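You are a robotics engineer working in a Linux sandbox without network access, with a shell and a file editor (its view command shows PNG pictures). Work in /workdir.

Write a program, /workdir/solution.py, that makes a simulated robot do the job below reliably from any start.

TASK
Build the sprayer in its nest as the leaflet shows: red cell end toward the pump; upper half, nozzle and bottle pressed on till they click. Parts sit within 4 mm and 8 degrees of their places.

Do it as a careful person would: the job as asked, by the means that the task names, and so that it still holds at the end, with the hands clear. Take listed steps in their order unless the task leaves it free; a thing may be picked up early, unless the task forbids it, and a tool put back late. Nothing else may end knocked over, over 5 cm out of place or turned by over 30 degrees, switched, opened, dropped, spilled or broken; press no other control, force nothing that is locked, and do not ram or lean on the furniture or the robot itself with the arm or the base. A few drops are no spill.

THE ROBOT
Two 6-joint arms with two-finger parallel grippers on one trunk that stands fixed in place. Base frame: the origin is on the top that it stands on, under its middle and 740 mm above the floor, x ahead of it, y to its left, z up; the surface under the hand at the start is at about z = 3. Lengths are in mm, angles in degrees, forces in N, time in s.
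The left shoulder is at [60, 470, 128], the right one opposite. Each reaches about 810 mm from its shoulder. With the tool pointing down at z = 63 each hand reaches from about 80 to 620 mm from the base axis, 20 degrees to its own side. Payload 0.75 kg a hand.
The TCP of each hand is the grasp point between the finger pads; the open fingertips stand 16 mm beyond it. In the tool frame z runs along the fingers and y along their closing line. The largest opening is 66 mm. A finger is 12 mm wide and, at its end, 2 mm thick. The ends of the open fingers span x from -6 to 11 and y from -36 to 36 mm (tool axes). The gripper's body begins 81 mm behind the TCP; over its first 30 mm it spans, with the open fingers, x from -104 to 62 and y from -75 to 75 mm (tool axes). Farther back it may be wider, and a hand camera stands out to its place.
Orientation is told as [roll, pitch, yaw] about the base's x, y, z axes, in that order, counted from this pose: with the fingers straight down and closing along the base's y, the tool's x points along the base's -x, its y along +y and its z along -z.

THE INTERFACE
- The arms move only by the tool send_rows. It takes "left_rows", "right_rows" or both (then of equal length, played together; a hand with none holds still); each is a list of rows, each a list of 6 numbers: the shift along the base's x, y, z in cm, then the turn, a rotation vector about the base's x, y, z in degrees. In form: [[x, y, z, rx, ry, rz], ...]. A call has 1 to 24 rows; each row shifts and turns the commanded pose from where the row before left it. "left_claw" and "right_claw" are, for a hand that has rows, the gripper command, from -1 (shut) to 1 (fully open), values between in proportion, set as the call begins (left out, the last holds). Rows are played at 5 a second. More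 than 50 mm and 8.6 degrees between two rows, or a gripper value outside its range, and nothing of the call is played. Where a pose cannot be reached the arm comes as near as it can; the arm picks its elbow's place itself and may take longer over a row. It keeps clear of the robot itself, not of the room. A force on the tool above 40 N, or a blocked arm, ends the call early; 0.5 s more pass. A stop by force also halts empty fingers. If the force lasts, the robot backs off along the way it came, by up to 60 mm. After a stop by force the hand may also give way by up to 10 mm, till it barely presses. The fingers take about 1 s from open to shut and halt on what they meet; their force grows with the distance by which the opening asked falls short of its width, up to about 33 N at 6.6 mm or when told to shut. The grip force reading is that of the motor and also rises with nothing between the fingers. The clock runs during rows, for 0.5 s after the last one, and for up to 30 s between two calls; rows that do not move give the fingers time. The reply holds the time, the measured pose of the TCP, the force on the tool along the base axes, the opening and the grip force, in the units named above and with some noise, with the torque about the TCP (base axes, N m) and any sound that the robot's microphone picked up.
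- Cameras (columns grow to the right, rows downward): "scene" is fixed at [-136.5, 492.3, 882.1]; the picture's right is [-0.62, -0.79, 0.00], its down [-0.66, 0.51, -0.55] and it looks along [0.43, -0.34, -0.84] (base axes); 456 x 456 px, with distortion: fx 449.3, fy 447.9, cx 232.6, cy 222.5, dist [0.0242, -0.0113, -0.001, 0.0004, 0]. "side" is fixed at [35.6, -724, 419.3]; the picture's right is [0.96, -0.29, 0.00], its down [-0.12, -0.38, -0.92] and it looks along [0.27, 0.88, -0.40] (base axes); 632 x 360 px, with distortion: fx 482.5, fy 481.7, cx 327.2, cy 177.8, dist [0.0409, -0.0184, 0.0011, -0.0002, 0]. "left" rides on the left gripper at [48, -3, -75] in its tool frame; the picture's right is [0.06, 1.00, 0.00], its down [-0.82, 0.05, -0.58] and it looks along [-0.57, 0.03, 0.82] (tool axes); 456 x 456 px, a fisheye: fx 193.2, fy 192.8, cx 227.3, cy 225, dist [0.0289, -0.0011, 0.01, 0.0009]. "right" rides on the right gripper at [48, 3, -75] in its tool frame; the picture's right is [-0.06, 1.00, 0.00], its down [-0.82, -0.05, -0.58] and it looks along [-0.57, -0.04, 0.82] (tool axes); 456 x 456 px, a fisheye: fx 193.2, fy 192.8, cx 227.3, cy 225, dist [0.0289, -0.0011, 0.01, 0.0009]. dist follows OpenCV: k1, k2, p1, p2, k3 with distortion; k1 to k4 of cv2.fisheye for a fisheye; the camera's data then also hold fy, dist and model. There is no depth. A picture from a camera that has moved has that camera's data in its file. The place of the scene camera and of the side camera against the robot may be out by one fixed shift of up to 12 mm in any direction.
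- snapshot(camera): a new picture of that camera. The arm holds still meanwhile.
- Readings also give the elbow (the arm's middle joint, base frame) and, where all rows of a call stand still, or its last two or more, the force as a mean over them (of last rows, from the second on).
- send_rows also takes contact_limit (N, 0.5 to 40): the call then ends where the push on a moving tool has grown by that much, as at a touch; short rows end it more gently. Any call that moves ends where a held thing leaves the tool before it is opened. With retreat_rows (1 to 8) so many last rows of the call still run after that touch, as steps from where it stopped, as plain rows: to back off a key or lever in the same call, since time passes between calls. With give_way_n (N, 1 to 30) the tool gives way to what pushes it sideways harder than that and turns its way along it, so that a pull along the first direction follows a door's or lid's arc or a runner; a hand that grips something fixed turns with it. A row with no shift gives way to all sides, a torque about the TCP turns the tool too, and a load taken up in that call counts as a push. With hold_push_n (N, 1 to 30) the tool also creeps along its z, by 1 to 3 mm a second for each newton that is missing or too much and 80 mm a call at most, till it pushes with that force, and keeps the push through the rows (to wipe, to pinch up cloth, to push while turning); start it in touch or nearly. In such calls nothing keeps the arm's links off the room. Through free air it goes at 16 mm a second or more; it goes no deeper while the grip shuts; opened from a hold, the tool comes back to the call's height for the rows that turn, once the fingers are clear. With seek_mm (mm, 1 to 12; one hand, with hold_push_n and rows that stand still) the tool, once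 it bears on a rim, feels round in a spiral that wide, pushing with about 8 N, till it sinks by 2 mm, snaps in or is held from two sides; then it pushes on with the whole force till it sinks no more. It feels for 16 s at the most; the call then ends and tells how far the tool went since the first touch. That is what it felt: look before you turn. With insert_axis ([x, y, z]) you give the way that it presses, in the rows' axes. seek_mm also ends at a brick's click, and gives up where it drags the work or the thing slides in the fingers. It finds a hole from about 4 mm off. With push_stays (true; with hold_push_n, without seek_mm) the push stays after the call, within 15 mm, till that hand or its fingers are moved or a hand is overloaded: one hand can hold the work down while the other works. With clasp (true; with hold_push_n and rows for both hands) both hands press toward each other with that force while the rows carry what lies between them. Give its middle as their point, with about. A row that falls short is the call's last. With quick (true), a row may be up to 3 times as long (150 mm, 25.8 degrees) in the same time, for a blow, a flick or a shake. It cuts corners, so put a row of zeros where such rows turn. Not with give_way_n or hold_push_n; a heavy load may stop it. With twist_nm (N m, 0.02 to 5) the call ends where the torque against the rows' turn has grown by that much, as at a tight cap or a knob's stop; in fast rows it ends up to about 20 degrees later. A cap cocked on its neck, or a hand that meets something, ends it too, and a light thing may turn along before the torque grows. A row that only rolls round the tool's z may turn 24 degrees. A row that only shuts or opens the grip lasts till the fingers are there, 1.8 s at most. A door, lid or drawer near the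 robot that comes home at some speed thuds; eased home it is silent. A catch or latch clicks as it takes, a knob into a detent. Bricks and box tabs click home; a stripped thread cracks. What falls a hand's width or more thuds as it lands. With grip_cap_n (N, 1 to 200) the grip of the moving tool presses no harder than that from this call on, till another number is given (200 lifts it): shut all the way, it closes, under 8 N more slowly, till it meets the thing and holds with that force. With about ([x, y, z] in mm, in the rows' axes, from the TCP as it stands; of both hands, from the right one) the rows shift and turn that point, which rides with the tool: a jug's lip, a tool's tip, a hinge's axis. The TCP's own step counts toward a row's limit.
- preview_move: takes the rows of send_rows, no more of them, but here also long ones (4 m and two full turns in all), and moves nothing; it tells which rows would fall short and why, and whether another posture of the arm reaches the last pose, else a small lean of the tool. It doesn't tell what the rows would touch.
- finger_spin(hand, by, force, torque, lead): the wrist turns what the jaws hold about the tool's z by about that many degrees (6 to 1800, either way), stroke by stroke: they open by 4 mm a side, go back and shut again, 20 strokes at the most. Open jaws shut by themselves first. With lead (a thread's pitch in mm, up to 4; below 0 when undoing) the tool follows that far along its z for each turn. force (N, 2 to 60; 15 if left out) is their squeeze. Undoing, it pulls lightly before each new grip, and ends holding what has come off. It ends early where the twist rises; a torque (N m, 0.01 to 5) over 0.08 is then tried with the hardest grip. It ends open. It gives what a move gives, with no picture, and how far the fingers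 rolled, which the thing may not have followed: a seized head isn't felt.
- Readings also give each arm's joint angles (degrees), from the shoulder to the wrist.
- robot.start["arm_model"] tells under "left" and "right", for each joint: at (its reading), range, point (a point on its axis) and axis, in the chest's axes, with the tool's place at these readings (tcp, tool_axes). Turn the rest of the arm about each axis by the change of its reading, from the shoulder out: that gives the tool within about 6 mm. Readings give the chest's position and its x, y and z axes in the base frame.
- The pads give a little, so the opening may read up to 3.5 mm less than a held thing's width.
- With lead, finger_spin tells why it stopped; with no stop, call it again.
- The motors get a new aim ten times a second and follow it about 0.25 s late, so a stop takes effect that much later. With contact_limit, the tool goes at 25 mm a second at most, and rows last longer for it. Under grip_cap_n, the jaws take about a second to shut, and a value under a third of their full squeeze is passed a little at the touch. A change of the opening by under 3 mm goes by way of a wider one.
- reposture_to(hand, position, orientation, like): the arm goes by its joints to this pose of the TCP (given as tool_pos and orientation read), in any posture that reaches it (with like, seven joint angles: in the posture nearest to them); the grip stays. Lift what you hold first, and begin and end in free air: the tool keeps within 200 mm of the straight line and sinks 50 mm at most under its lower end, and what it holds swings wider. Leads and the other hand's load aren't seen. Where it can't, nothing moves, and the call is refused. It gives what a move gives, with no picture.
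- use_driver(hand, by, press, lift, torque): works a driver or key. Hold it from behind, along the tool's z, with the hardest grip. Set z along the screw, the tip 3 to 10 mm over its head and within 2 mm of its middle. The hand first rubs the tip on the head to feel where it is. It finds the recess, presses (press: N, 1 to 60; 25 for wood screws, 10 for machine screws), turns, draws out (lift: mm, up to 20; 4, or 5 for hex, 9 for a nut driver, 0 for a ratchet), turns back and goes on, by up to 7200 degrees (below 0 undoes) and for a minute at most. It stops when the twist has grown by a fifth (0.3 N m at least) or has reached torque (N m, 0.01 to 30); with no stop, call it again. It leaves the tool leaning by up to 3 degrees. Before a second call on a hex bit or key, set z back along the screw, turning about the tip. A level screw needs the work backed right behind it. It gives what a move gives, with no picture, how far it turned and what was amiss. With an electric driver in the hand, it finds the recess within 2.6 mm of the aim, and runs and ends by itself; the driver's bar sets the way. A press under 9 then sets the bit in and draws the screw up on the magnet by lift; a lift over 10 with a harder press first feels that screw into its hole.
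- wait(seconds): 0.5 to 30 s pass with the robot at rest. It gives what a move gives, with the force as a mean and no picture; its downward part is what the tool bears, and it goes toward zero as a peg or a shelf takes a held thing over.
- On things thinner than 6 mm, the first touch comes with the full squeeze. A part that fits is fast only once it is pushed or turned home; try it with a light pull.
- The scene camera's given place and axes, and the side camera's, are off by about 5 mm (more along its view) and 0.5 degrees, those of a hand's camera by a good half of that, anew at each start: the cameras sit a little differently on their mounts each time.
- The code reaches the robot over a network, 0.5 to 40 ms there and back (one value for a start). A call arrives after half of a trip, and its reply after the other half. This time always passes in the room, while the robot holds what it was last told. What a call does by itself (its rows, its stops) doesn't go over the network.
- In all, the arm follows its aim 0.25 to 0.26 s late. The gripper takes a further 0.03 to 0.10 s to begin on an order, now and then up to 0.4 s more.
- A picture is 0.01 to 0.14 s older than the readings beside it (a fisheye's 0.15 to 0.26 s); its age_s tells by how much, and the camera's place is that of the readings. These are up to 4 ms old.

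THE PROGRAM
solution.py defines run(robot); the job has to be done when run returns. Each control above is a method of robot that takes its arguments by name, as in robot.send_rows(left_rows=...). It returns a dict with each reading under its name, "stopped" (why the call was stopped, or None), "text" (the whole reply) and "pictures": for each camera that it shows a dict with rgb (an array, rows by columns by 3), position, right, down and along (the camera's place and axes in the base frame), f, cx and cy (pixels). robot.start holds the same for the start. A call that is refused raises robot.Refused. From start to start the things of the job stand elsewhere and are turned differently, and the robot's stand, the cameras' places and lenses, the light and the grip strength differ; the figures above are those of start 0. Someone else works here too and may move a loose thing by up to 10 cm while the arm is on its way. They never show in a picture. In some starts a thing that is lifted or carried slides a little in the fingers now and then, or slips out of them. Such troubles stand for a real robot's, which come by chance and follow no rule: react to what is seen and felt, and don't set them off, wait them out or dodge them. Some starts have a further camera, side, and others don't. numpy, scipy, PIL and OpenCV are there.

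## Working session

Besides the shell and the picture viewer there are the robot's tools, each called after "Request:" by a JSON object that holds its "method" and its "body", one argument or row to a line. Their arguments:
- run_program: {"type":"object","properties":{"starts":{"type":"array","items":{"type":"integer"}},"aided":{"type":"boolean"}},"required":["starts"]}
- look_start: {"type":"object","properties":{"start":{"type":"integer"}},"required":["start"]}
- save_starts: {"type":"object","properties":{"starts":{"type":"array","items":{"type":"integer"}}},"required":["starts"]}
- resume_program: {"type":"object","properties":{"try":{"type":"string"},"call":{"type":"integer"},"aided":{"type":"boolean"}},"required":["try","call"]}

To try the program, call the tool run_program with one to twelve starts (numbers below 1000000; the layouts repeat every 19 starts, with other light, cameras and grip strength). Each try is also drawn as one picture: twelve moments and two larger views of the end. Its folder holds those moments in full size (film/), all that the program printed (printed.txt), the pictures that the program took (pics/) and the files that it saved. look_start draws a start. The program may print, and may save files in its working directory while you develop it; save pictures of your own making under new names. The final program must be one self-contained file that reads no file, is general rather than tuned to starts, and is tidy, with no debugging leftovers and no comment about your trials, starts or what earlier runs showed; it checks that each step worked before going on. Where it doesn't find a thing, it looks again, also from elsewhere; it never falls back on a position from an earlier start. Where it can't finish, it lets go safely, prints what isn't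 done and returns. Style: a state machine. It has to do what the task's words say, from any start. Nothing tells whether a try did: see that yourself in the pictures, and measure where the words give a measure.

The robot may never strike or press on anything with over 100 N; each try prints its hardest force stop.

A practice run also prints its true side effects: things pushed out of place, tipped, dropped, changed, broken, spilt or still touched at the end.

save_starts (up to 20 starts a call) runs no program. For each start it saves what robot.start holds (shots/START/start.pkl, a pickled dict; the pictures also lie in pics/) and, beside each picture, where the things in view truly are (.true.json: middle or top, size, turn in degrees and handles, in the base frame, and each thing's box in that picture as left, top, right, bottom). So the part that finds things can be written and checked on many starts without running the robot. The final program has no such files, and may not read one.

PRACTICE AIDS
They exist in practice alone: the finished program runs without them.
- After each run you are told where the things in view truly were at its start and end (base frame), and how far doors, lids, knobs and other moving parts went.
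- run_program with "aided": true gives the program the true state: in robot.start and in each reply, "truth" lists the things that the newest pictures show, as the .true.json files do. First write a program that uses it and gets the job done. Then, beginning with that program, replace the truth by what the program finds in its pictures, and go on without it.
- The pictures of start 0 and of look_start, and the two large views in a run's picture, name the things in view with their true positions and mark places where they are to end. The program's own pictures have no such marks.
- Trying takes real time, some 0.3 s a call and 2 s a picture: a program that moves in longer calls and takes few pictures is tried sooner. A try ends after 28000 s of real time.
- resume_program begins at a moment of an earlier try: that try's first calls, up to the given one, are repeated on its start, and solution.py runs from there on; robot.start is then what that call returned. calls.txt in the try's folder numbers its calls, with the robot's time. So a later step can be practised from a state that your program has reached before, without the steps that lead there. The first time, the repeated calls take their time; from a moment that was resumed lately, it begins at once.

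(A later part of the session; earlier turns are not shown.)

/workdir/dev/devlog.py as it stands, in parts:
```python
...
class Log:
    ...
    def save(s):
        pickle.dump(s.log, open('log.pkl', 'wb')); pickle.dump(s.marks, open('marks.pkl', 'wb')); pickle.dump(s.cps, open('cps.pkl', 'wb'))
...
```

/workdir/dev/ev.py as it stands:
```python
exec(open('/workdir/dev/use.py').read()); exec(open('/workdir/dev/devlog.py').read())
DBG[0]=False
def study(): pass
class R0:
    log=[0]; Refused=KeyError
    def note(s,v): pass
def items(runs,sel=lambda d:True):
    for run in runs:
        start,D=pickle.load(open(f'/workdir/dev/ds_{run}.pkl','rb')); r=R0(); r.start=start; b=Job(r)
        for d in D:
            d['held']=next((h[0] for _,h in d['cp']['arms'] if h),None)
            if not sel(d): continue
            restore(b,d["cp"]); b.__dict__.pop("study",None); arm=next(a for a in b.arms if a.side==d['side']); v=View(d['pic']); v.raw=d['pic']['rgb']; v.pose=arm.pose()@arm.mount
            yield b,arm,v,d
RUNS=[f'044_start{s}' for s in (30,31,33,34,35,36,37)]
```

```bash
cd /workdir && cat src/f*.py
```

```text
# ---------------------------------------------------------------- the workplace: looking, travelling, gripping

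class Bench:
    """Both arms and what is known of the things on the table."""

    CRUISE, WALL, STAND = 95, 392, 55
    OUTLOOKS = [(0, 10), (-140, -50), (-160, -190), (20, -190), (20, -400), (-140, -330), (110, -90), (-130, 130),
                (-70, 280), (80, 250), (220, 300), (200, 440), (-70, 430), (-200, 280), (60, -540), (-120, -500)]
    NEAR_STAND = [(90, 0), (30, -150), (30, 150), (40, -300), (40, 300)]

    def __init__(self, robot):
        self.robot, self.world = robot, World()
        self.arms = [Arm(robot, side, self.world) for side in ('left', 'right')]
        self.nest = self.world.add('nest', NEST_AND_TRAY)
        self.things = {name: self.world.add(name, part.shape) for name, part in PARTS.items()}
        for name, thing in self.things.items():
            thing.part, thing.bite, thing.tried = PARTS[name], 0.0, []
            if thing.part.axis is not None:
                thing.freedom[3 + thing.part.axis] = 0
        self.lower, self.upper = self.things['lower half'], self.things['upper half']
        self.cell, self.pump = self.things['cell'], self.things['pump']
        self.cell.bed, self.lower.least = self.lower, 0.12
        self.seated, self.leaflet_end = [], 180

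    # ---- seeing

    def calibrate(self, arm, view):
        """Find where the camera sits against the fingers."""
        best, fingers = (0.7, None), arm.fingers
        for start in np.vstack([np.zeros(3), 8 * np.eye(3), -8 * np.eye(3), box(-6, 6, -6, 6, -7, 7)]):
            self.world.suppose(fingers, frame(start), (3, 3, 4, 0.2, 0.2, 0.2), arm)
            found, _ = self.world.fit(view, arm, [fingers])[fingers]
            best = max(best, (found, fingers.own), key=lambda option: option[0])
            if best[0] > 0.92:
                break
        if best[1] is not None:
            arm.mount = inv(best[1]) @ arm.mount
        self.world.suppose(fingers, np.eye(4), np.zeros(6), arm)
        view.pose = arm.pose() @ arm.mount
        return best[1] is not None

    def orient(self, arm, view, enough=0.8):
        """Find the nest afresh in a picture, and with it how far the arm's readings are out."""
        view.pose = arm.pose() @ arm.mount
        _, pose = view.spot(self.nest.shape, frame(), self.blocker(view, [arm.fingers]), (-6, 7), 1)[0]
        memo, hints, known = self.world.memo(), {self.nest: inv(view.pose) @ pose}, self.nest.known
        if not known:
            self.world.suppose(self.nest, frame(pose[:3, 3]), (40, 40, 0, 0, 0, 1))
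        self.world.cov[arm.slot[:6], arm.slot[:6]] += 1
        found, visible = self.world.fit(view, arm, [self.nest], hints)[self.nest]
        dbg('   orient', arm.side, round(found, 2), round(visible, 2), self.nest.own[:2, 3])  #DEV
        if found > enough and visible > 0.15:
            return True
        self.world.recall(memo)
        self.nest.known = known
        return False

    def study(self, arm, view, *things):
        """Fit these things and the fixed ones to a picture; give those that it bears out, with their scores.

        The lower half is left as it was last seen when the upper half, which looks the same, is in question.
        """
        anchors = [self.nest] + [self.lower] * (self.lower in self.seated and self.upper not in things)
        fitted = [thing for thing in dict.fromkeys(anchors + list(things)) if thing.known]
        memo = self.world.memo()
        scores = self.world.fit(view, arm, fitted)
        if scores[self.nest][0] < 0.55 and scores[self.nest][1] > 0.22:
            self.world.recall(memo)
            self.orient(arm, view)
            memo, scores = self.world.memo(), self.world.fit(view, arm, fitted)
        for thing in fitted[1:]:
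            glimpsed = scores[thing][1] < 0.25 or norm(thing.pose[:3, 3] - view.pose[:3, 3]) > 280
            if glimpsed and thing not in things or scores[thing][0] > (0.75 if thing in things else 0.45):
                continue
            before, best, enough = memo, self.world.memo(), max(scores[thing][0] + 0.15, 0.6)
            for swing in (0, 6, -6, 12, -12, 19, -19, 26, -26, 34, -34):
                if swing and (not thing.holder or scores[thing][0] > 0.6):
                    break
                self.world.recall(before)
                if thing.holder:
                    self.world.loosen(thing, np.full(6, 3 if thing in (self.lower, self.upper) else 1))
                    self.world.hinge(thing, swing, 6)
                else:
                    self.world.loosen(thing, (5, 5, 4, 6, 6, 7) if thing in things else np.full(6, 3))
                wide, again = self.world.memo(), self.world.fit(view, arm, fitted)
                if again[thing][0] > enough:
                    dbg('   widened', thing.name, swing, np.round(scores[thing], 2), np.round(again[thing], 2))  #DEV
                    memo, best, scores, enough = wide, self.world.memo(), again, again[thing][0]
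            self.world.recall(best)
        dbg('   look', len(self.robot.log) - 1, arm.side[0], ' '.join('%s %.2f/%.2f' % (t.name, *scores[t]) for t in fitted if scores[t][1]))  #DEV
        self.robot.note(view)  #DEV
        seen = [thing for thing in fitted if scores[thing][0] > 0.45]
        if any(scores[thing][1] and thing not in seen for thing in fitted):
            self.world.recall(memo)
            self.world.fit(view, arm, seen)
        return {thing: scores[thing][0] for thing in seen if thing not in things or not self.mark(view, thing) < 0.3}

    def reverse(self, arm, view, thing, enough):
        """Believe that a part lies end for end, if its outline then scores more than this."""
        memo = self.world.memo()
        self.world.suppose(thing, moved(thing.pose, (0, 0, 0, 0, 0, 180)), np.full(6, 2))
        if self.world.fit(view, arm, [thing])[thing][0] > enough:
            return True
        self.world.recall(memo)
        return False

    def mark(self, view, thing):
        """How clearly a part shows what tells it from others and end from end; nan where that is hidden."""
        if thing.part.mark is None or thing.holder or thing in self.seated:
            return np.nan
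        return thing.part.mark(view, thing.pose, self.blocker(view, [arm.fingers for arm in self.arms]))

    def look(self, arm, *things):
        return self.study(arm, arm.snap(), *things)

    def blocker(self, view, things):
        """A test for which points in space are hidden by these things or by the leaflet, or lie off the table."""
        def blocked(points):
            x, y, _ = carry(inv(self.nest.own), points).T
            hidden = ((x > 175) & (y < self.leaflet_end - 20) & (y > -410) | (x > self.WALL + 25)) & self.nest.known
            for thing in things:
                back = inv(thing.pose)
                hidden |= (thing.shape.pierced(carry(back, view.pose[:3, 3]), carry(back, points), 1.5) < 1).any(1)
            return hidden
        return blocked

    def others(self, thing):
        return [other for other in self.things.values() if other.known and other is not thing and not other.holder]

    def relief(self, points, bodies):
        """The height of the highest of some (shape, pose) bodies, or of the table, under each point."""
        points = points * [1, 1, 0]
        eye, height = points.mean(0) + [0, 0, 1e4], np.zeros(len(points))
        for shape, pose in bodies:
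            back = inv(pose)
            height = np.maximum(height, 1e4 * (1 - shape.pierced(carry(back, eye), carry(back, points)).min(1)))
        return height

    def recognise(self, arm, view, thing, anywhere=False):
        """Try the likely poses of a part in a picture. If none holds, gives the best place for a closer look."""
        part, eye, half = thing.part, view.pose[:3, 3], thing in (self.lower, self.upper)
        blocked = self.blocker(view, [arm.fingers] + [other for other in self.others(thing) if not anywhere])
        heights = (3, 34) if anywhere and thing is self.upper else (3,)
        guesses = [(*guess, height) for height in heights
                   for guess in view.spot(part.shape, raised(part.rest, height), blocked)]
        lead, last = None, thing.own
        for merit, pose, height in sorted(guesses, key=lambda guess: -guess[0])[:6]:
            if merit < 0.42:
                break
            ground = np.median(self.relief(carry(pose, part.shape.points), [(self.nest.shape, self.nest.own)]))
            lift = max(ground - height, -3)
            pose = moved(pose, (eye - pose[:3, 3]) * lift / (eye[2] - pose[2, 3]))
            doubt = np.maximum((8, 8, 1.5, 1, 1, 4) if half else (4, 4, 4, 5, 5, 6), 5 * anywhere)
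            poses = [pose] + [moved(pose, (0, 0, 0, 0, 0, 180))] * (part.axis is not None)
            poses.sort(key=lambda option: -option[:3, 0] @ last[:3, 0])
            for pose in poses + (self.tipped(thing, pose, eye) if half and anywhere and merit > 0.55 else []):
                memo = self.world.memo()
                self.world.suppose(thing, pose, doubt)
                found, visible = self.world.fit(view, arm, [thing])[thing]
                mark = self.mark(view, thing) if part.mark else 2
                dbg('   guess', len(self.robot.log) - 1, thing.name, '%.2f' % merit, thing.own[:3, 3].round(), round(heading(thing.own)), '%.2f/%.2f mark %.1f' % (found, visible, mark))  #DEV
                if found > 0.65 and visible > 0.6 and mark > 1 and norm(thing.own[:3, 3] - eye) < 1.35 * eye[2]:
                    self.bound_leaflet(thing)
                    return None
                if lead is None and found > 0.6 and not mark < 0.4:
                    lead = carry(thing.own, part.shape.points.mean(0))
                self.world.recall(memo)
        thing.known, thing.own = False, last
        return lead

    def tipped(self, thing, pose, eye):
        """Poses that look much like a level one, but with one side resting on something."""
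        middle = thing.shape.points.mean(0)
        sight = eye - carry(pose, middle)
        return [moved(pose, sight * 8 / sight[2]) @ frame(middle, tip) @ frame(-middle)
                for tip in ((0, 9, 0), (0, -9, 0), (9, 0, 0), (-9, 0, 0))]

    def bound_leaflet(self, thing):
        """The leaflet's stand cannot reach to where a housing half lies."""
        x, y, _ = carry(inv(self.nest.own) @ thing.pose, thing.shape.points).T
        if thing in (self.lower, self.upper) and y.min() > 0:
            self.leaflet_end = (y[x > 205] + 10).min(initial=self.leaflet_end)

    def search(self, thing):
        """Look for a part where it was last seen, then all over the table, then once more from other angles.

        Gives the arm that saw it, or None.
        """
        last = carry(thing.own, thing.shape.points.mean(0))
        places = [carry(self.nest.own, (x, y, 0)) for x, y in self.OUTLOOKS]
        places.sort(key=lambda place: norm(place - last))
        places += [np.array([x, y, 0.0]) for x, y in self.NEAR_STAND]
        for distance, turn in ((220, 0), (190, 50)):
            queue, followed = [last] + places, []
            while queue:
                place = queue.pop(0)
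                close = thing not in (self.lower, self.upper) and any(place is lead for lead in followed)
                arm, view = self.peer(place, 150 if close else distance, turn)
                if arm is None:
                    continue
                self.study(arm, view)
                for other in [other for other in self.things.values() if not other.known and other is not thing]:
                    if other not in self.seated:
                        self.recognise(arm, view, other)
                lead = self.recognise(arm, view, thing)
                if not thing.known and (turn or place is last):
                    lead = self.recognise(arm, view, thing, anywhere=True)
                if thing.known:
                    return arm
                if lead is not None and len(followed) < 6 and all(norm(lead - old) > 30 for old in followed):
                    followed.append(lead)
                    queue.insert(0, lead)
        return None

    # ---- travelling

    def intrusion(self, points):
        """How deep points lie in the room of the leaflet behind the nest, of the wall, or of the robot's stand."""
        x, y, z = carry(inv(self.nest.own), points).T
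        depth = np.min([x - 145 - 0.5 * z, self.leaflet_end - y, y + 430, 290 - z], 0)
        depth = np.maximum(depth, 3 * (points[:, 0] - self.nest.own[0, 3] - self.WALL)) * self.nest.known
        depth = np.maximum(depth, 5 * (np.where(z < 75, 65, 40) - np.hypot(points[:, 0].clip(0), points[:, 1])))
        for arm in self.arms:
            depth = np.maximum(depth, np.minimum(95 - norm(points[:, :2] - arm.pivots[0, :2]), 190 - z))
        return max(depth.max(), 0)

    def cramped(self, tool, load=None):
        """How far the hand, and what it carries, would reach into room that is better left alone."""
        hand = carry(tool, HAND)
        points = hand if load is None else np.vstack([hand, carry(tool @ load.own, load.shape.points[::7])])
        return max(self.intrusion(points), 3 * (48 - hand[:, 2].min()))

    def above(self, arm, tool, height):
        """The posture over a pose at a height, drawn in toward the shoulder as far as the reach demands."""
        tool = raised(tool, max(height - tool[2, 3], 0))
        inward = np.r_[unit(arm.pivots[0, :2] - tool[:2, 3]), 0]
        for draw in range(0, 120, 8):
            q = arm.posture(moved(tool, inward * draw))
            if q is not None:
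                return q
        return arm.posture(tool) if height <= tool[2, 3] else None

    def hover(self, arm, tool, stride, **options):
        """Go straight to a pose in free air, or as near to it as the reach allows."""
        goal = self.above(arm, tool, 0)
        arm.follow(arm.line(arm.q, arm.q if goal is None else goal, stride), **options)

    def travel(self, arm, tool, opening=None, alone=True):
        """Go to a pose, or as nearly over it as the reach allows, by way of a safe height."""
        goal = self.above(arm, tool, 0)
        if goal is None:
            raise Trouble('a pose is out of the %s arm\'s reach' % arm.side)
        way, stops = gap(tool, arm.pose()), [arm.q, goal]
        if norm(way[:2]) > 25 or np.abs(goal - arm.q).max() > 15:
            if alone:
                self.make_way(arm)
            ends = [self.above(arm, end, self.CRUISE) for end in (arm.pose(), tool)]
            first, last = [stop if end is None else end for stop, end in zip(stops, ends)]
            stops = [arm.q, first, *self.detour(arm, first, last), last, goal]
        path = [q for a, b in zip(stops, stops[1:]) if b is goal or np.abs(a - b).max() > 0.3 for q in arm.line(a, b)]
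        arm.follow(path, still=2, opening=opening)

    def detour(self, arm, first, last):
        """Postures to pass through, if the straight way is cramped."""
        def worst(*stops):
            return max(self.cramped(arm.chain(q)[0], arm.held)
                       for a, b in zip(stops, stops[1:]) for q in arm.line(a, b, 60))

        def shifted(q, step):
            tool = moved(arm.chain(q)[0], step)
            return arm.solve(tool, q) if arm.posture(tool) is not None else None
        best, enough = (worst(first, last), []), max(worst(first, first), worst(last, last)) + 3
        middle = arm.line(first, last)
        for step in ((0, 0, 90), (-70, 0, 40), (0, 70, 70), (-70, 70, 50), (70, 0, 70), (0, -70, 70), (-130, 0, 50)):
            for stops in ([middle[len(middle) // 2]], [first, last], [first], [last]):
                if best[0] <= enough:
                    return best[1]
                stops = [shifted(q, np.array(step)) for q in stops]
                if all(q is not None for q in stops):
                    best = min(best, (worst(first, *stops, last), stops), key=lambda option: option[0])
        if best[0] > enough: dbg('   CRAMPED WAY', best[0], enough)  #DEV
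        return min(best, (worst(first, self.home(arm), last), [self.home(arm)]), key=lambda option: option[0])[1]

    def home(self, arm):
        return arm.posture(frame((250, 0.8 * arm.pivots[0, 1], 170)) @ DOWN)

    def send_home(self, arm):
        first = self.above(arm, arm.pose(), 130)
        first, last = arm.q if first is None else first, self.home(arm)
        stops = [arm.q, first, *self.detour(arm, first, last), last]
        arm.follow([q for a, b in zip(stops, stops[1:]) for q in arm.line(a, b)])

    def mate(self, arm):
        return self.arms[arm is self.arms[0]]

    def make_way(self, arm):
        """Send the other arm to its own side."""
        other = self.mate(arm)
        if abs(other.pose()[1, 3]) < 0.6 * abs(other.pivots[0, 1]) or other.pose()[2, 3] < 130:
            self.send_home(other)

    def outlook(self, arm, point, distance, slant, lean, turn=0.0):
        """The tool pose that has the camera look at a point from its shoulder's side, or None if it can't be taken."""
        out = point[:2] - arm.pivots[0, :2]
        bearing = frame((*point[:2], 10), (0, 0, math.atan2(out[1], out[0]) / RAD + turn))
        tool = bearing @ spin(y=-lean) @ DOWN
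        tool[:3, 3] = carry(bearing @ spin(y=-slant), (0, 0, distance)) - tool[:3, :3] @ arm.mount[:3, 3]
        return tool if tool[2, 3] > 70 and self.cramped(tool) < 5 and arm.posture(tool, 3) is not None else None

    def peer(self, point, distance, turn=0.0, wanted=0.0):
        """The arm that can look at a point on the table from most nearly the wanted slant, and its picture."""
        options = [(abs(slant - wanted) + norm(point[:2] - arm.pivots[0, :2]) / 30, arm, slant)
                   for arm in self.arms for slant in (0, 10, -10, 22, 30, 40, 50)]
        for _, arm, slant in sorted(options, key=lambda option: option[0]):
            tool = self.outlook(arm, point, distance, slant, max(slant - 8, 0), turn)
            if tool is not None:
                self.travel(arm, tool, opening=66)
                return arm, arm.snap()
        return None, None

    def survey(self, point, turn, *things, slant=0.0):
        """Look at some things round a point from above; give those that the picture bears out."""
        arm, view = self.peer(point, 190 - slant, turn, slant)
        return self.study(arm, view, *things) if arm else {}

    def post_lookout(self, arm, housing):
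        """Bring the other arm to where it sees the housing from beside this one, and give it; None if it can't."""
        other = self.mate(arm)
        point = carry(housing, (-30, 60 * np.sign(other.pivots[0, 1]), 0))
        for slant, distance in ((32, 210), (38, 230), (45, 250), (50, 300)):
            tool = self.outlook(other, point, distance, slant, slant)
            if tool is not None:
                gripper = np.vstack([HAND, box(0, 0, -40, 40, 16, 16)])
                mine, theirs = carry(arm.pose(), gripper), carry(tool, gripper)
                across = unit((mine.mean(0) - theirs.mean(0)) * [1, 1, 0])
                if (mine @ across).min() - (theirs @ across).max() > 20:
                    self.travel(other, tool, opening=66, alone=False)
                    return other
        return None

    # ---- gripping

    def walled(self, pose):
        """Whether a part in this pose lies in or on the housing in the nest."""
        return self.lower in self.seated and self.relief(pose[None, :3, 3], [(LOWER, self.lower.pose)])[0] > 0

    def surroundings(self, thing):
        return [(PIPES if other is self.pump else other.shape, other.pose)
                for other in self.others(thing) + [self.nest]]

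    def buried(self, tool, gaps, bodies):
        """How deep fingers that stand this far off the tool's axis would go into the table or into some bodies."""
        levels = ((15.4, (-2, 3, 8), 2.6), (7, (-7, 2, 12), 8), (0, (-10, 1, 13), 11))
        fingers = carry(tool, [[x, side * y, z] for side in (-1, 1) for z, xs, thick in levels
                               for x in xs for y in (*gaps, gaps[-1] + thick)])
        return max((self.relief(fingers, bodies) + 1 - fingers[:, 2]).max(), 0)

    def stubbed(self, thing, pose, grip, hold):
        """The cost of the fingers meeting what lies beside a part. In the housing they should open little."""
        walled = self.walled(pose)
        bodies = [(other.shape, other.pose) for other in self.others(thing) + [self.nest]
                  if not (other in self.seated and (walled or thing.part.entry is not None))]
        depth = self.buried(pose @ hold, grip.width / 2 + np.linspace(1.5, grip.room, 4), bodies)
        return max(min(2 * depth, 8), bool(walled and thing.part.drop) * (grip.room - 4))

    def plan(self, thing, start, target):
        """The least awkward way to take a thing from a pose to another, after its cost.

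        A way is the arm, the grip, the tool's pose in the thing's frame and how far round a round thing the hand comes.
        Ways like those that have failed cost more.
        """
        part, best = thing.part, (12, None)
        rolls = [(np.eye(4), 0)]
        if part.axis is not None:
            rolls += [(frame(turn=np.eye(3)[part.axis] * angle), 4) for angle in (20, -20)]
        options = [(cost + extra, grip, hold, roll)
                   for grip in part.grips for hold, cost in grip.tools() for roll, extra in rolls]
        back = np.zeros(3) if part.entry is None else -part.entry * part.free
        beside = [target @ frame(part.ledge[0])] if part.ledge else []
        for cost, grip, hold, roll in sorted(options, key=lambda option: option[0]):
            if cost < best[0]:
                cost += (self.cramped(start @ roll @ hold) + self.cramped(target @ hold)) / 4
            if cost < best[0]:
                cost += self.stubbed(thing, start @ roll, grip, hold)
            approaches = raised(start @ roll, 20), raised(target @ frame(back), part.free)
            for arm in self.arms if cost < best[0] else ():
                postures = [arm.posture(pose @ hold, 3) for pose in (start @ roll, target, *beside)]
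                if any(q is None for q in postures) or any(arm.posture(pose @ hold, 1) is None for pose in approaches):
                    continue
                total = cost + sum(max(50 - q[2], 0) / 20 + max(q[2] - 132, 0) / 5 + abs(q[5]) / 1000
                                   for q in postures[:2])
                total += max(46 - min(q[2] for q in postures[1:]), 0) / 2 * (part.entry is None)
                total += sum(2 for q in postures[:2] for old in thing.tried if np.abs(q - old).max() < 8)
                best = min(best, (total, (arm, grip, hold, roll)), key=lambda option: option[0])
        if best[1] and start is thing.own: dbg('   plan', thing.name, round(best[0], 1), best[1][0].side, best[1][1].point, best[1][1].room, 'lean', round(math.acos(min(1, -(start @ best[1][2])[2, 2])) / RAD), 'roll', gap(best[1][3], np.eye(4))[3:].sum().round())  #DEV
        return best

    def pinch(self, thing, arm, grip, hold, roll):
        """Close the fingers on a thing, looking at it on the way down."""
        def over(back):
            return thing.pose @ hold @ frame((0, 0, thing.bite - back))

        def sight():
            view = arm.snap()
            score = self.study(arm, view, thing).get(thing)
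            if not score:
                thing.known = False
                raise Trouble('the %s is not where it was' % thing.name)
            if thing.part.entry is not None and self.reverse(arm, view, thing, score + 0.08):
                raise Trouble('the %s lies the other way round' % thing.name)
        top = thing.shape.points[:, 2].max() - grip.point[2] + grip.bite
        thing.own = thing.own @ roll
        thing.tried.append(arm.posture(thing.pose @ hold))
        self.travel(arm, over(top + 30), opening=grip.width + 2 * grip.room)
        self.world.loosen(thing, (2, 2, 0.3, 0.3, 0.3, 2))
        sight()
        arm.go(over(top + 4), 15, still=2)
        sight()
        arm.settle(over(top + 4), 1.2)
        for back in np.linspace(top + 4, 0, math.ceil((top + 4) / 8) + 1)[1:]:
            if arm.force[2] > 14:
                raise Trouble('a finger meets something beside the %s' % thing.name)
            arm.go(over(back), 6, still=1, learn=0.3 * (back == 0))
        arm.settle(over(0), 0.9, (0.7, 0.7, 1, 0.3, 0.3, 0.3), 5)
        arm.ease(9, opening=0)
        own = inv(arm.pose()) @ thing.pose
        dbg('   gripped', thing.name, arm.opening, gap(own, inv(hold)).round(1))  #DEV
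        if not grip.width - 4 < arm.opening < grip.width + 1.8:
            thing.bite = np.clip(thing.bite + (1 if arm.opening < grip.width else -1), -1.5, 1.5)
            arm.play([], 6, opening=grip.width + 2 * grip.room)
            raise Trouble('the fingers did not close on the %s' % thing.name)
        own[1, 3] -= carry(own, grip.point)[1]
        self.world.suppose(thing, own, (1.5, 1.5, 1.5, 2, 2, 2), arm)
        arm.held, arm.grip, arm.hold = thing, grip, inv(own)
        thing.tried.pop()

    def watch(self, arm, lookout=None):
        """See how the held part lies in the fingers, with the hand's own camera or with the other one.

        A white part need not stand out against the housing.
        """
        thing = arm.held
        self.world.loosen(thing, (0.4, 0.4, 0.4, 1, 1, 0.7) if lookout else np.full(6, 0.3))
        self.world.hinge(thing, 0, 1)
        may_blend = thing.part.ledge and norm(thing.pose[:2, 3] - self.lower.pose[:2, 3]) < 115
        if arm.opening < arm.grip.width - 4.2 or not (thing in self.look(lookout or arm, thing) or may_blend):
            raise Trouble('the %s does not lie in the fingers as it should' % thing.name)
        if self.dangles(arm):
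            raise Trouble('the %s has swung in the fingers' % thing.name)

    def dangles(self, arm):
        """Whether the held part has swung so far between the pads that it has to be taken afresh."""
        swing = gap(inv(arm.held.own), arm.hold)[3:] * arm.held.freedom[3:]
        return not (arm.held.part.drop or arm.held.part.ledge) and norm(swing) > 14

    def carriage(self, arm):
        """The tool's pose in the held part's frame when that is put down; a dangling part rights itself as it lands."""
        return arm.hold if self.dangles(arm) else inv(arm.held.own)

    def point_at(self, point, first):
        """Bring shut fingertips to 8 mm over a point in the lower half's frame. Gives the arm that reaches, or None."""
        holds = [frame(point, (0, 0, yaw)) @ DOWN @ frame(-FINGERTIP) for yaw in (0, 45, -45, 90, -90)]
        for hold in holds:
            for arm in (first, self.mate(first)):
                tool = self.lower.pose @ hold
                if arm.posture(tool, 5) is not None and not self.cramped(tool):
                    self.travel(arm, raised(tool, 25), opening=0)
                    arm.play([], 4)
                    self.jostle()
                    self.look(arm)
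                    tool = self.lower.pose @ hold
                    arm.go(moved(tool, arm.sweep(9)), 8, still=2)
                    arm.settle(moved(tool, arm.sweep(8)), 1.2)
                    return arm
        return None

    def shove(self, arm, tool, way):
        """Lower shut fingertips to a pose, move them this way and lift them again."""
        arm.go(tool, 4, still=1, learn=0.3)
        arm.settle(tool, 1, (0.5, 0.5, 1, 0.3, 0.3, 0.3))
        arm.go(moved(tool, way), 2, still=2, learn=0)
        arm.ease()
        self.hover(arm, raised(arm.pose(), 10), 4, learn=0)
        self.hover(arm, raised(arm.pose(), 25), 15, still=4, opening=66)

    def jostle(self, slide=1.0):
        """Allow for the housing having slid in the nest at a touch."""
        self.world.loosen(self.lower, (slide, slide, 0.1, 0.1, 0.1, 0.5))

    def let_go(self, arm, room=4.0):
        """Stop pressing, open the fingers a little and draw the hand back."""
        if arm.held and not arm.held.part.drop:
            arm.ease()
        if arm.held:
            self.world.suppose(arm.held, arm.held.pose, (1.5, 1.5, 2, 2, 2, 2))
        arm.held = None
        arm.play([], 7, opening=arm.opening + 1 + 2 * room)
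        self.hover(arm, arm.pose() @ frame((0, 0, -12)), 5, learn=0)
        self.hover(arm, arm.pose() @ frame((0, 0, -25)), 15, still=4, opening=66)
```

```bash
cd /workdir && python -c "
from PIL import Image, ImageDraw
import glob
fs=sorted(glob.glob('runs/075_start300/pics/*.png'))
sel=[f for f in fs if 140<=int(f.split('/')[-1][:3])<=216]
print(sel)
W=456
n=len(sel)
im=Image.new('RGB',(W*4,W*((n+3)//4)))
for i,f in enumerate(sel):
    p=Image.open(f).convert('RGB'); ImageDraw.Draw(p).text((5,5),f.split('/')[-1],fill='yellow')
    im.paste(p,((i%4)*W,(i//4)*W))
im.save('/tmp/m300.png')
"
```

```text
['runs/075_start300/pics/142_left.png', 'runs/075_start300/pics/145_right.png', 'runs/075_start300/pics/149_left.png', 'runs/075_start300/pics/151_left.png', 'runs/075_start300/pics/163_left.png', 'runs/075_start300/pics/165_left.png', 'runs/075_start300/pics/169_left.png', 'runs/075_start300/pics/171_left.png', 'runs/075_start300/pics/180_left.png', 'runs/075_start300/pics/183_left.png', 'runs/075_start300/pics/185_left.png', 'runs/075_start300/pics/187_left.png', 'runs/075_start300/pics/191_left.png', 'runs/075_start300/pics/196_right.png', 'runs/075_start300/pics/201_left.png', 'runs/075_start300/pics/205_left.png', 'runs/075_start300/pics/207_left.png', 'runs/075_start300/pics/210_right.png', 'runs/075_start300/pics/214_left.png', 'runs/075_start300/pics/216_left.png']
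```

View /tmp/m300.png

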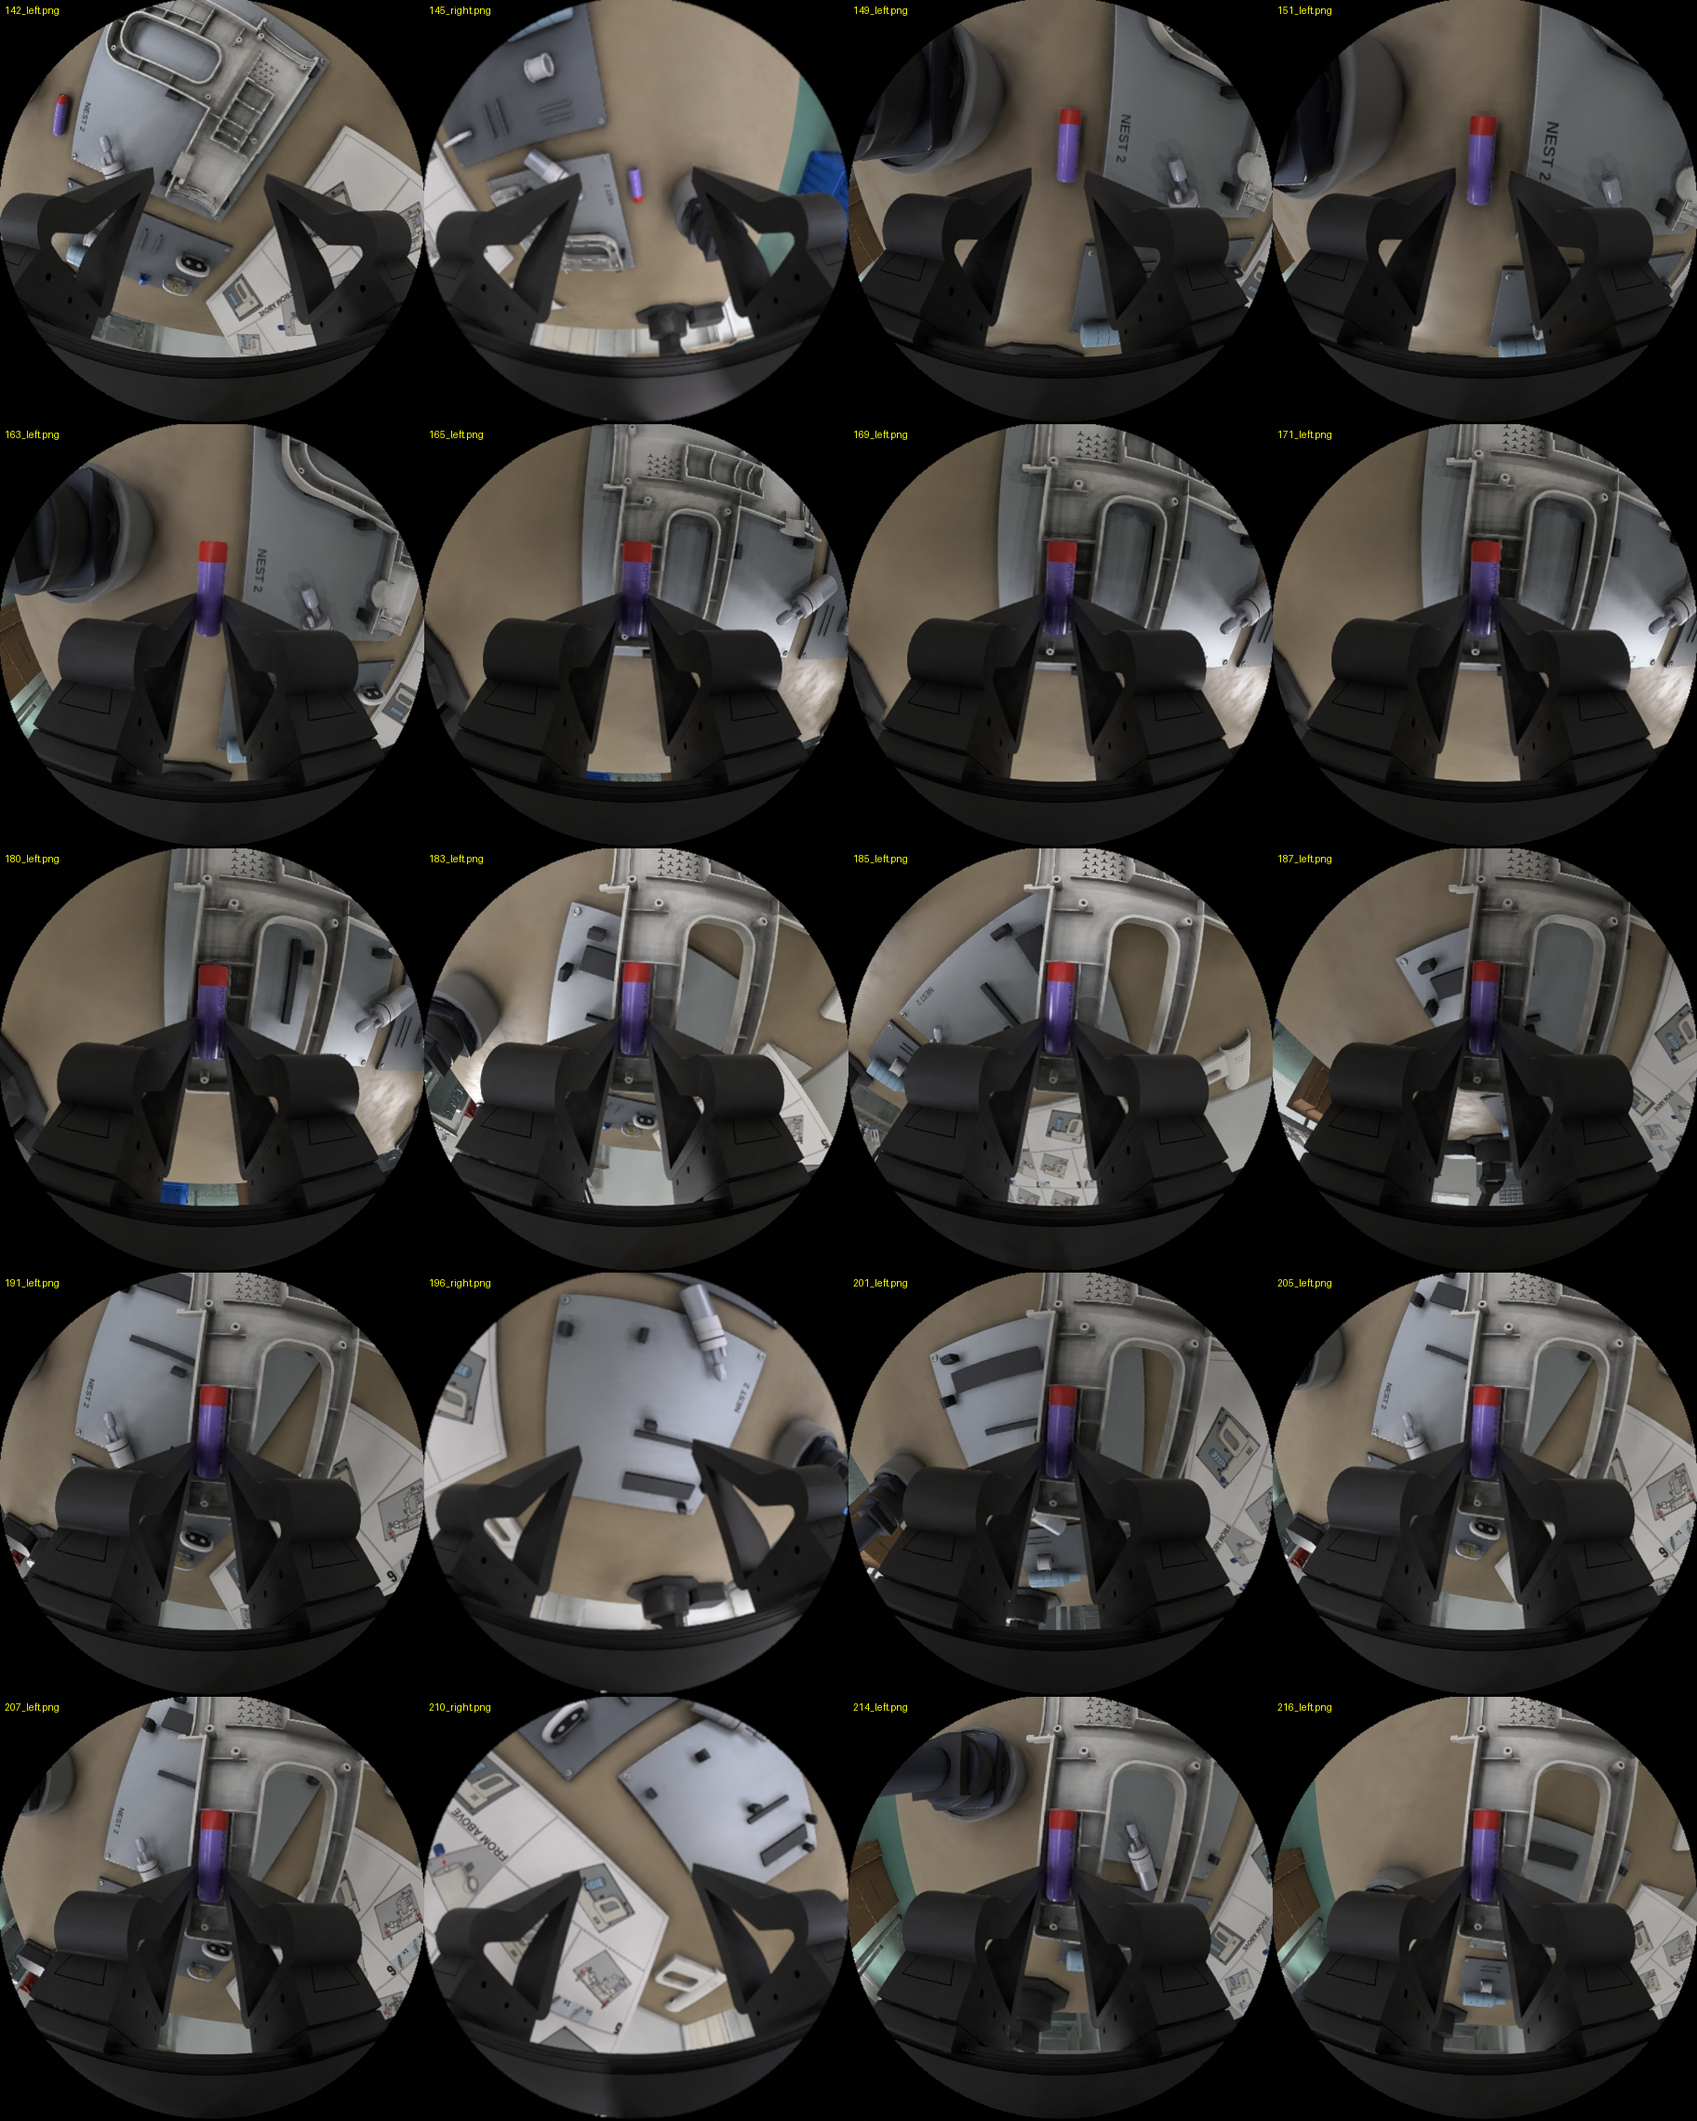

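```bash
cd /workdir && cat src/d*.py; grep -n "cell\|pump" src/e*.py src/b*.py | head -40
```

```text
# ---------------------------------------------------------------- the arms

class Trouble(Exception):
    """A step did not go as it should."""


class Arm:
    """One arm: its kinematics, the errors of its readings, and moves that allow for its joints' friction."""

    JOINTS = [0, 1, 3, 4, 5, 6]
    DRIFT = np.array([1.2, 1.2, 1.2, 0.4, 0.4, 0.4])
    GIRTH = np.array(list(itertools.product((-16, 18), (-49, 0, 49), (-40, -110))))

    def __init__(self, robot, side, world):
        self.robot, self.side, self.world = robot, side, world
        start, model = robot.start, robot.start['arm_model'][side]
        chest = np.array(start['chest position']).round()
        self.zero = np.array(model['at'])[self.JOINTS]
        self.range = np.array(model['range'])[self.JOINTS]
        self.pivots = np.array(model['point'])[self.JOINTS] + chest
        self.axes = unit(np.array(model['axis'])[self.JOINTS])
        u, _, v = np.linalg.svd(np.array(model['tool_axes']).T)
        self.rest = frame(np.array(model['tcp']) + chest)
        self.rest[:3, :3] = u @ v
        self.q, self.aim, self.sag = self.zero.copy(), self.zero.copy(), np.zeros(6)
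        self.error = np.zeros(12)
        self.slot = world.enlist(np.r_[np.full(6, 1.3), self.DRIFT])
        world.arms.append(self)
        self.fingers = world.add(side + ' fingers', None)
        world.suppose(self.fingers, np.eye(4), np.zeros(6), self)
        self.opening, self.held, self.grip, self.hold = None, None, None, None
        self.take(start)
        self.told_mount = inv(self.chain(self.q)[0]) @ View(start['pictures'][side]).told
        self.mount = self.told_mount

    @property
    def friction(self):
        """By how many degrees each joint trails its command; the shoulder's friction grows with the reach."""
        reach = norm(self.chain(self.q)[0][:2, 3] - self.pivots[0, :2])
        return np.array([0.15, 0.15 + 0.00135 * reach, 0.31, 0.16, 0.16, 0.15])

    def chain(self, q):
        """The tool's pose at these joint angles, and its change per degree of each joint."""
        link, pivots, axes = np.eye(4), [], []
        for pivot, axis, angle in zip(self.pivots, self.axes, q - self.zero):
            pivots.append(carry(link, pivot))
            axes.append(link[:3, :3] @ axis)
            joint = frame(turn=axis * angle)
            joint[:3, 3] = pivot - joint[:3, :3] @ pivot
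            link = link @ joint
        tool = link @ self.rest
        return tool, np.c_[np.cross(axes, tool[:3, 3] - pivots) * RAD, axes].T

    def solve(self, tool, q):
        """Joint angles near q that give this pose by the readings, or None."""
        weight = np.array([1, 1, 1, 3, 3, 3.0])
        for _ in range(30):
            now, slope = self.chain(q)
            miss, slope = gap(tool, now) * weight, slope * weight[:, None]
            if norm(miss) < 0.005:
                return q
            step = np.linalg.solve(slope.T @ slope + 0.002 * np.eye(6), slope.T @ miss)
            q = q + step * min(1, 25 / np.abs(step).max())
        return None

    def posture(self, tool, margin=0.0):
        """Joint angles, well within reach and clear of the robot, that truly put the tool at this pose, or None."""
        tool = moved(tool, -self.error[6:])
        out, now = tool[:3, 3] - 200 * tool[:3, 2] - self.pivots[1], self.rest[:3, 3] - self.pivots[1]
        if norm(out) > 620 or out[0] < 10 and abs(out[1]) > 410 and out[1] * self.pivots[0, 1] < 0:
            return None
        q = self.zero.copy()
        q[0] += (math.atan2(out[1], out[0]) - math.atan2(now[1], now[0])) / RAD * self.axes[0, 2]
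        now, slope = self.chain(q)
        q[5] += gap(tool, now)[3:] @ slope[3:, 5]
        q = self.solve(tool, q)
        if q is None:
            return None
        q = (q - self.error[:6] + 180) % 360 - 180
        low = np.maximum(self.range[:, 0] + 3, [-180, -180, 19, -100, 15, -180])
        low += margin * np.array([1, 1, 3.5, 1, 1, 1])
        clear = norm(carry(tool, self.GIRTH)[:, :2] - self.pivots[0, :2]).min() > 130 + margin / 3
        fold = 158 if clear else 109 + norm(tool[:2, 3] - self.pivots[0, :2]) / 4
        high = np.minimum(self.range[:, 1] - 3, [180, 180, fold, 100, 180, 180]) - margin
        return q if (q > low).all() and (q < high).all() else None

    def pose(self, q=None):
        """Where the tool truly is, now or at other readings."""
        return moved(self.chain((self.q if q is None else q) + self.error[:6])[0], self.error[6:])

    def error_map(self):
        return np.c_[self.chain(self.q + self.error[:6])[1], np.eye(6)]

    def state(self):
        return self.error

    def restore(self, state, change):
        self.error = state + change

    def arrive(self, q):
        """Take a new reading of the posture; what was known of the local error fades with the way gone."""
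        way, self.q = gap(self.chain(q)[0], self.chain(self.q)[0]), q
        keep = math.exp(-(norm(way[:3]) + 2 * norm(way[3:])) / 200)
        local, cov = self.slot[6:], self.world.cov
        self.error = self.error * np.repeat([1, keep], 6)
        cov[local] *= keep
        cov[:, local] *= keep
        cov[local, local] += self.DRIFT ** 2 * (1 - keep ** 2)

    def take(self, reply):
        """Take in a reply; the readings of the joints and of the tool's pose make up for each other's rounding."""
        tool = frame(reply[self.side + '_tool_pos'])
        tool[:3, :3] = Rotation.from_euler('xyz', reply[self.side + '_orientation'], degrees=True).as_matrix()
        q = np.array(reply[self.side + '_joint angles'])[self.JOINTS]
        rough, slope = self.chain(q)
        self.arrive(q + np.linalg.solve(slope.T @ slope + 1.5 * np.eye(6), slope.T @ gap(tool @ DOWN, rough)))
        self.force = np.array(reply.get(self.side + '_mean force', reply[self.side + '_wrist_force']))
        self.world.listen(reply)
        opening = reply[self.side + '_opening']
        if self.opening is None or abs(opening - self.opening) > 0.3:
            self.opening, self.fingers.shape = opening, finger_shape(opening)

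    def snap(self):
        reply = self.robot.snapshot(camera=self.side)
        self.world.listen(reply)
        view = View(reply['pictures'][self.side])
        q = self.solve(view.told @ inv(self.told_mount), self.q)
        self.arrive(self.q if q is None else q)
        local = self.slot[6:]
        self.world.cov[local, local] += (self.DRIFT * 0.25) ** 2
        view.pose = self.pose() @ self.mount
        return view

    def sync(self):
        """Make the commanded pose a known one: where the tool is now."""
        tool = self.chain(self.q)[0]
        turn = Rotation.from_matrix((tool @ DOWN)[:3, :3]).as_euler('xyz', degrees=True)
        self.aim = self.q.copy()
        self.take(self.robot.reposture_to(hand=self.side, position=tool[:3, 3].tolist(), orientation=turn.tolist(),
                                          like=np.insert(self.q, 2, 0).tolist()))

    def play(self, aims, still=0, opening=None):
        """Command these joint angles one after the other, then stand still for some rows."""
        aims = [self.aim] + [q for a, b in zip([self.aim] + aims, aims) for q in self.ramp(a, b)]
        poses = [self.chain(q)[0] for q in aims]
        rows = [(gap(b, a) * [0.1, 0.1, 0.1, 1, 1, 1]).tolist() for a, b in zip(poses, poses[1:])] + [[0.0] * 6] * still
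        claw = {} if opening is None else {self.side + '_claw': float(np.clip(opening / 33 - 1, -1, 1))}
        for first in range(0, len(rows), 24):
            reply = self.robot.send_rows(**{self.side + '_rows': rows[first:first + 24]}, **claw)
            self.take(reply)
            if reply['stopped'] or 'out of reach' in reply['text']:
                dbg('CUT', self.side, reply['stopped'], [l for l in reply['text'].split('\n') if 'reach' in l])  #DEV
                self.sync()
                if not reply['stopped']:
                    self.play([aims[max(np.argmin(norm(np.array(aims) - self.q)) - 2, 0)]], 2)
                raise Trouble('the %s arm was stopped: %s' % (self.side, reply['stopped'] or 'out of reach'))
        self.aim = aims[-1]

    def line(self, start, goal, stride=35.0):
        """Joint angles on the way from one posture to another, with the tool on a straight line."""
        first = self.chain(start)[0]
        way = self.chain(goal)[0][:3, 3] - first[:3, 3]
        count = math.ceil(max(norm(way) / stride, np.abs(goal - start).max() / (stride / 5), 1))
        path = []
        for share in np.arange(1, count + 1) / count:
            q = start + (goal - start) * share
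            tool = self.chain(q)[0]
            tool[:3, 3] = first[:3, 3] + way * share
            straight = self.solve(tool, q)
            path.append(q if straight is None else straight)
        return path

    def follow(self, path, still=0, learn=0.6, opening=None):
        """Lead the joints along a path, each one ahead by its friction; learn their sag from what is left."""
        aims, slack, friction = [], self.aim - self.q - self.sag, self.friction
        for before, q in zip([self.q] + path, path):
            slack = np.where(np.abs(q - before) > 0.02, friction * np.sign(q - before), slack)
            aims.append(q + self.sag + slack)
        self.play(aims, still, opening)
        self.sag = self.sag + learn * np.clip(path[-1] - self.q, -2, 2)

    def ramp(self, start, end):
        """Joint aims from one to another, in steps that fit in a row."""
        way = gap(self.chain(end)[0], self.chain(start)[0])
        count = math.ceil(max(norm(way[:3]) / 46, norm(way[3:]) / 8, 1))
        return [start + (end - start) * share for share in np.arange(1, count + 1) / count]

    def trim(self, tool, weight):
        """One small move toward a pose, made with those joints alone that are worth breaking loose."""
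        slope = self.error_map()[:, :6] * weight[:, None]
        miss = gap(tool, self.pose()) * weight
        best = None
        for choice in range(1, 64):
            loose = (choice >> np.arange(6)) & 1 > 0
            step = np.zeros(6)
            step[loose] = np.linalg.lstsq(slope[:, loose], miss, rcond=None)[0]
            cost = np.sum((miss - slope @ step) ** 2) + np.sum((0.1 * slope[:, loose]) ** 2)
            if best is None or cost < best[0]:
                best = cost, loose, step
        _, loose, step = best
        goal = self.q + step
        self.play([np.where(loose, goal + self.sag + self.friction * np.sign(step), self.aim)], 1)
        self.sag = self.sag + 0.35 * np.clip(goal - self.q, -0.8, 0.8) * loose

    def settle(self, tool, within, weight=(1, 1, 0.3, 0.4, 0.4, 0.4), tries=10):
        """Trim until the tool is this near to a pose, or bears on something."""
        weight = np.array(weight)
        for i in range(tries):
            if norm(gap(tool, self.pose()) * weight) < within * (1 + i / tries) or self.force[2] > 12:
                break
            self.trim(tool, weight)
        dbg('   settle', i, gap(tool, self.pose()).round(1))  #DEV

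    def go(self, tool, stride=35.0, still=0, **options):
        goal = self.posture(tool)
        if goal is None:
            raise Trouble('a pose is out of the %s arm\'s reach' % self.side)
        self.follow(self.line(self.q, goal, stride), still, **options)

    def sweep(self, height):
        """The step that lifts the tool by this much along the arc about the shoulder."""
        arc = self.error_map()[:, 1]
        return arc / arc[2] * height

    def touch_down(self, depth, force):
        """Lower the tool by the shoulder alone, so that no other joint strays, till it bears with this force."""
        start, idle = self.pose()[2, 3], self.force[2]
        aim = self.aim.copy()
        aim[1] = max(aim[1], self.q[1] + self.sag[1] + 0.35)
        while start - self.pose()[2, 3] < depth:
            before, aim = self.pose()[2, 3], aim + [0, 0.27, 0, 0, 0, 0]
            self.play([aim], 2)
            lag = (aim - self.q - self.sag)[1] - self.friction[1]
            bears = self.force[2] - max(idle, 1) > force and lag > 0.1 or lag > 0.15 * force
            if bears and before - self.pose()[2, 3] < 0.4:
                break
        dbg('   touch', round(start - self.pose()[2, 3], 1), 'F', round(idle, 1), self.force[2], 'lag', (aim - self.q - self.sag)[1].round(1))  #DEV

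    def ease(self, still=1, opening=None):
        """Stop pressing."""
        slack = np.clip(self.aim - self.q - self.sag, -0.6 * self.friction, 0.6 * self.friction)
        self.play([self.q + self.sag + slack], still, opening)
src/e_parts.py:54:    """How well the edges of the pump's two pipes, which stand off its axis, match the picture."""
src/e_parts.py:109:    Part('cell', CELL, frame((-98.7, 79.6, -5)), rod_grips(13, 3.5, 9), 12, lying(7.2), drop=7.5, axis=0, mark=red_end),
src/e_parts.py:110:    Part('pump', PUMP, frame((0, 12, 0), (0, 0, -90)), rod_grips(24, 4, 12), 13, lying(12), drop=5.5, axis=0,
src/b_shapes.py:74:CELL = Shape(('cell', lathe(0, (-24.3, 7), (24.3, 7))))
```

```bash
cd /workdir && cat /tmp/p.py; cat dev/seq.py; cat mk.sh fin.sh; ls runs | tail -60 | tr '\n' ' '; ls runs/073_start271; nproc
```

```text
import pickle,sys,numpy as np
run,a,b=sys.argv[1],int(sys.argv[2]),int(sys.argv[3]); side=sys.argv[4]
L=pickle.load(open(f'/workdir/runs/{run}/log.pkl','rb'))
for i in range(a,b+1):
    n,kw,r=L[i]
    if side+'_tool_pos' in r:
        print(i,n,len(kw.get(side+'_rows',[])),r[side+'_tool_pos'],r[side+'_orientation'],'F',r[side+'_wrist_force'],'op',r[side+'_opening'],r[side+'_joint angles'],[(t['name'][:12],t['centre']) for t in r.get('truth',[]) if sys.argv[5] in t['name']])
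    else: print(i,n,[(t['name'][:12],t['centre'],t['yaw'],t['tilt']) for t in r.get('truth',[]) if sys.argv[5] in t['name']])
exec(open('/workdir/dev/ev.py').read())
TR=pickle.load(open('/workdir/dev/truth.pkl','rb'))
for s in range(19):
    r=R0(); r.start=pickle.load(open(f'/workdir/shots/{s}/start.pkl','rb')); b=Job(r); d=TR[s]
    off=((np.array(d['sprayer bottle']['centre'][:2])-[239,-322])/50).round()*50
    b.world.suppose(b.nest,frame((285+off[0],-20+off[1],0)),np.ones(6))
    for n,t in b.things.items():
        b.world.suppose(t,b.nest.own@t.part.stock if t.part.stock is not None else true_pose(n,d[TRUE[n]]),np.ones(6)); b.bound_leaflet(t)
    o=[]
    def rel(t,tag):
        c,w,p=b.relay(t)
        o.append('%s %s %.1f %s %s %d;'%(tag,t.name[:4],c,w and w[0].side[0],None if p is None else carry(inv(b.nest.own),p[:3,3])[:2].round(),heading(p) if p is not None else 0))
        return c,p
    for t in (b.cell,b.pump,b.upper):
        if b.in_the_way(t):
            c,p=rel(t,'aside')
            if p is not None: t.own=p
    for t in b.things.values():
        c=b.plan(t,t.pose,b.target(t))[0]
        if c>(3 if t.part.ledge else 5) and t.part.entry is None: rel(t,'relay(%.1f)'%c)
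        b.seated.append(t); t.own=b.target(t)
    print(s,*o,flush=True)
#!/bin/sh
cd /workdir; cat src/[a-h]_*.py dev/devlog.py $3 > solution.py; [ -n "$1" ] && echo "RESUME = ('$1', $2)" >> solution.py; python -m py_compile solution.py
#!/bin/sh
cd /workdir; { cat src/[a-h]_*.py | grep -v '#DEV$'; printf '\n\ndef run(robot):\n    Job(robot).run()\n'; } > solution.py; python -m py_compile solution.py
066_start215 066_start216 066_start217 066_start219 066_start229 066_start230 066_start5 067_start212 068_start212 069_start214 070_start212 071_start231 071_start232 071_start233 071_start234 071_start235 071_start236 071_start237 071_start238 071_start239 071_start240 071_start241 071_start242 072_start243 072_start244 072_start245 072_start246 072_start247 072_start248 072_start249 072_start251 072_start252 072_start256 072_start260 072_start261 073_start262 073_start263 073_start264 073_start265 073_start266 073_start267 073_start269 073_start271 073_start275 073_start280 073_start281 073_start284 074_start271 075_start300 075_start301 075_start302 075_start303 075_start304 075_start305 075_start306 075_start307 075_start308 075_start309 075_start310 075_start311 calls.txt
cps.pkl
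dbg.txt
film
film.png
log.pkl
marks.pkl
pics
printed.txt
solution.py
2
```

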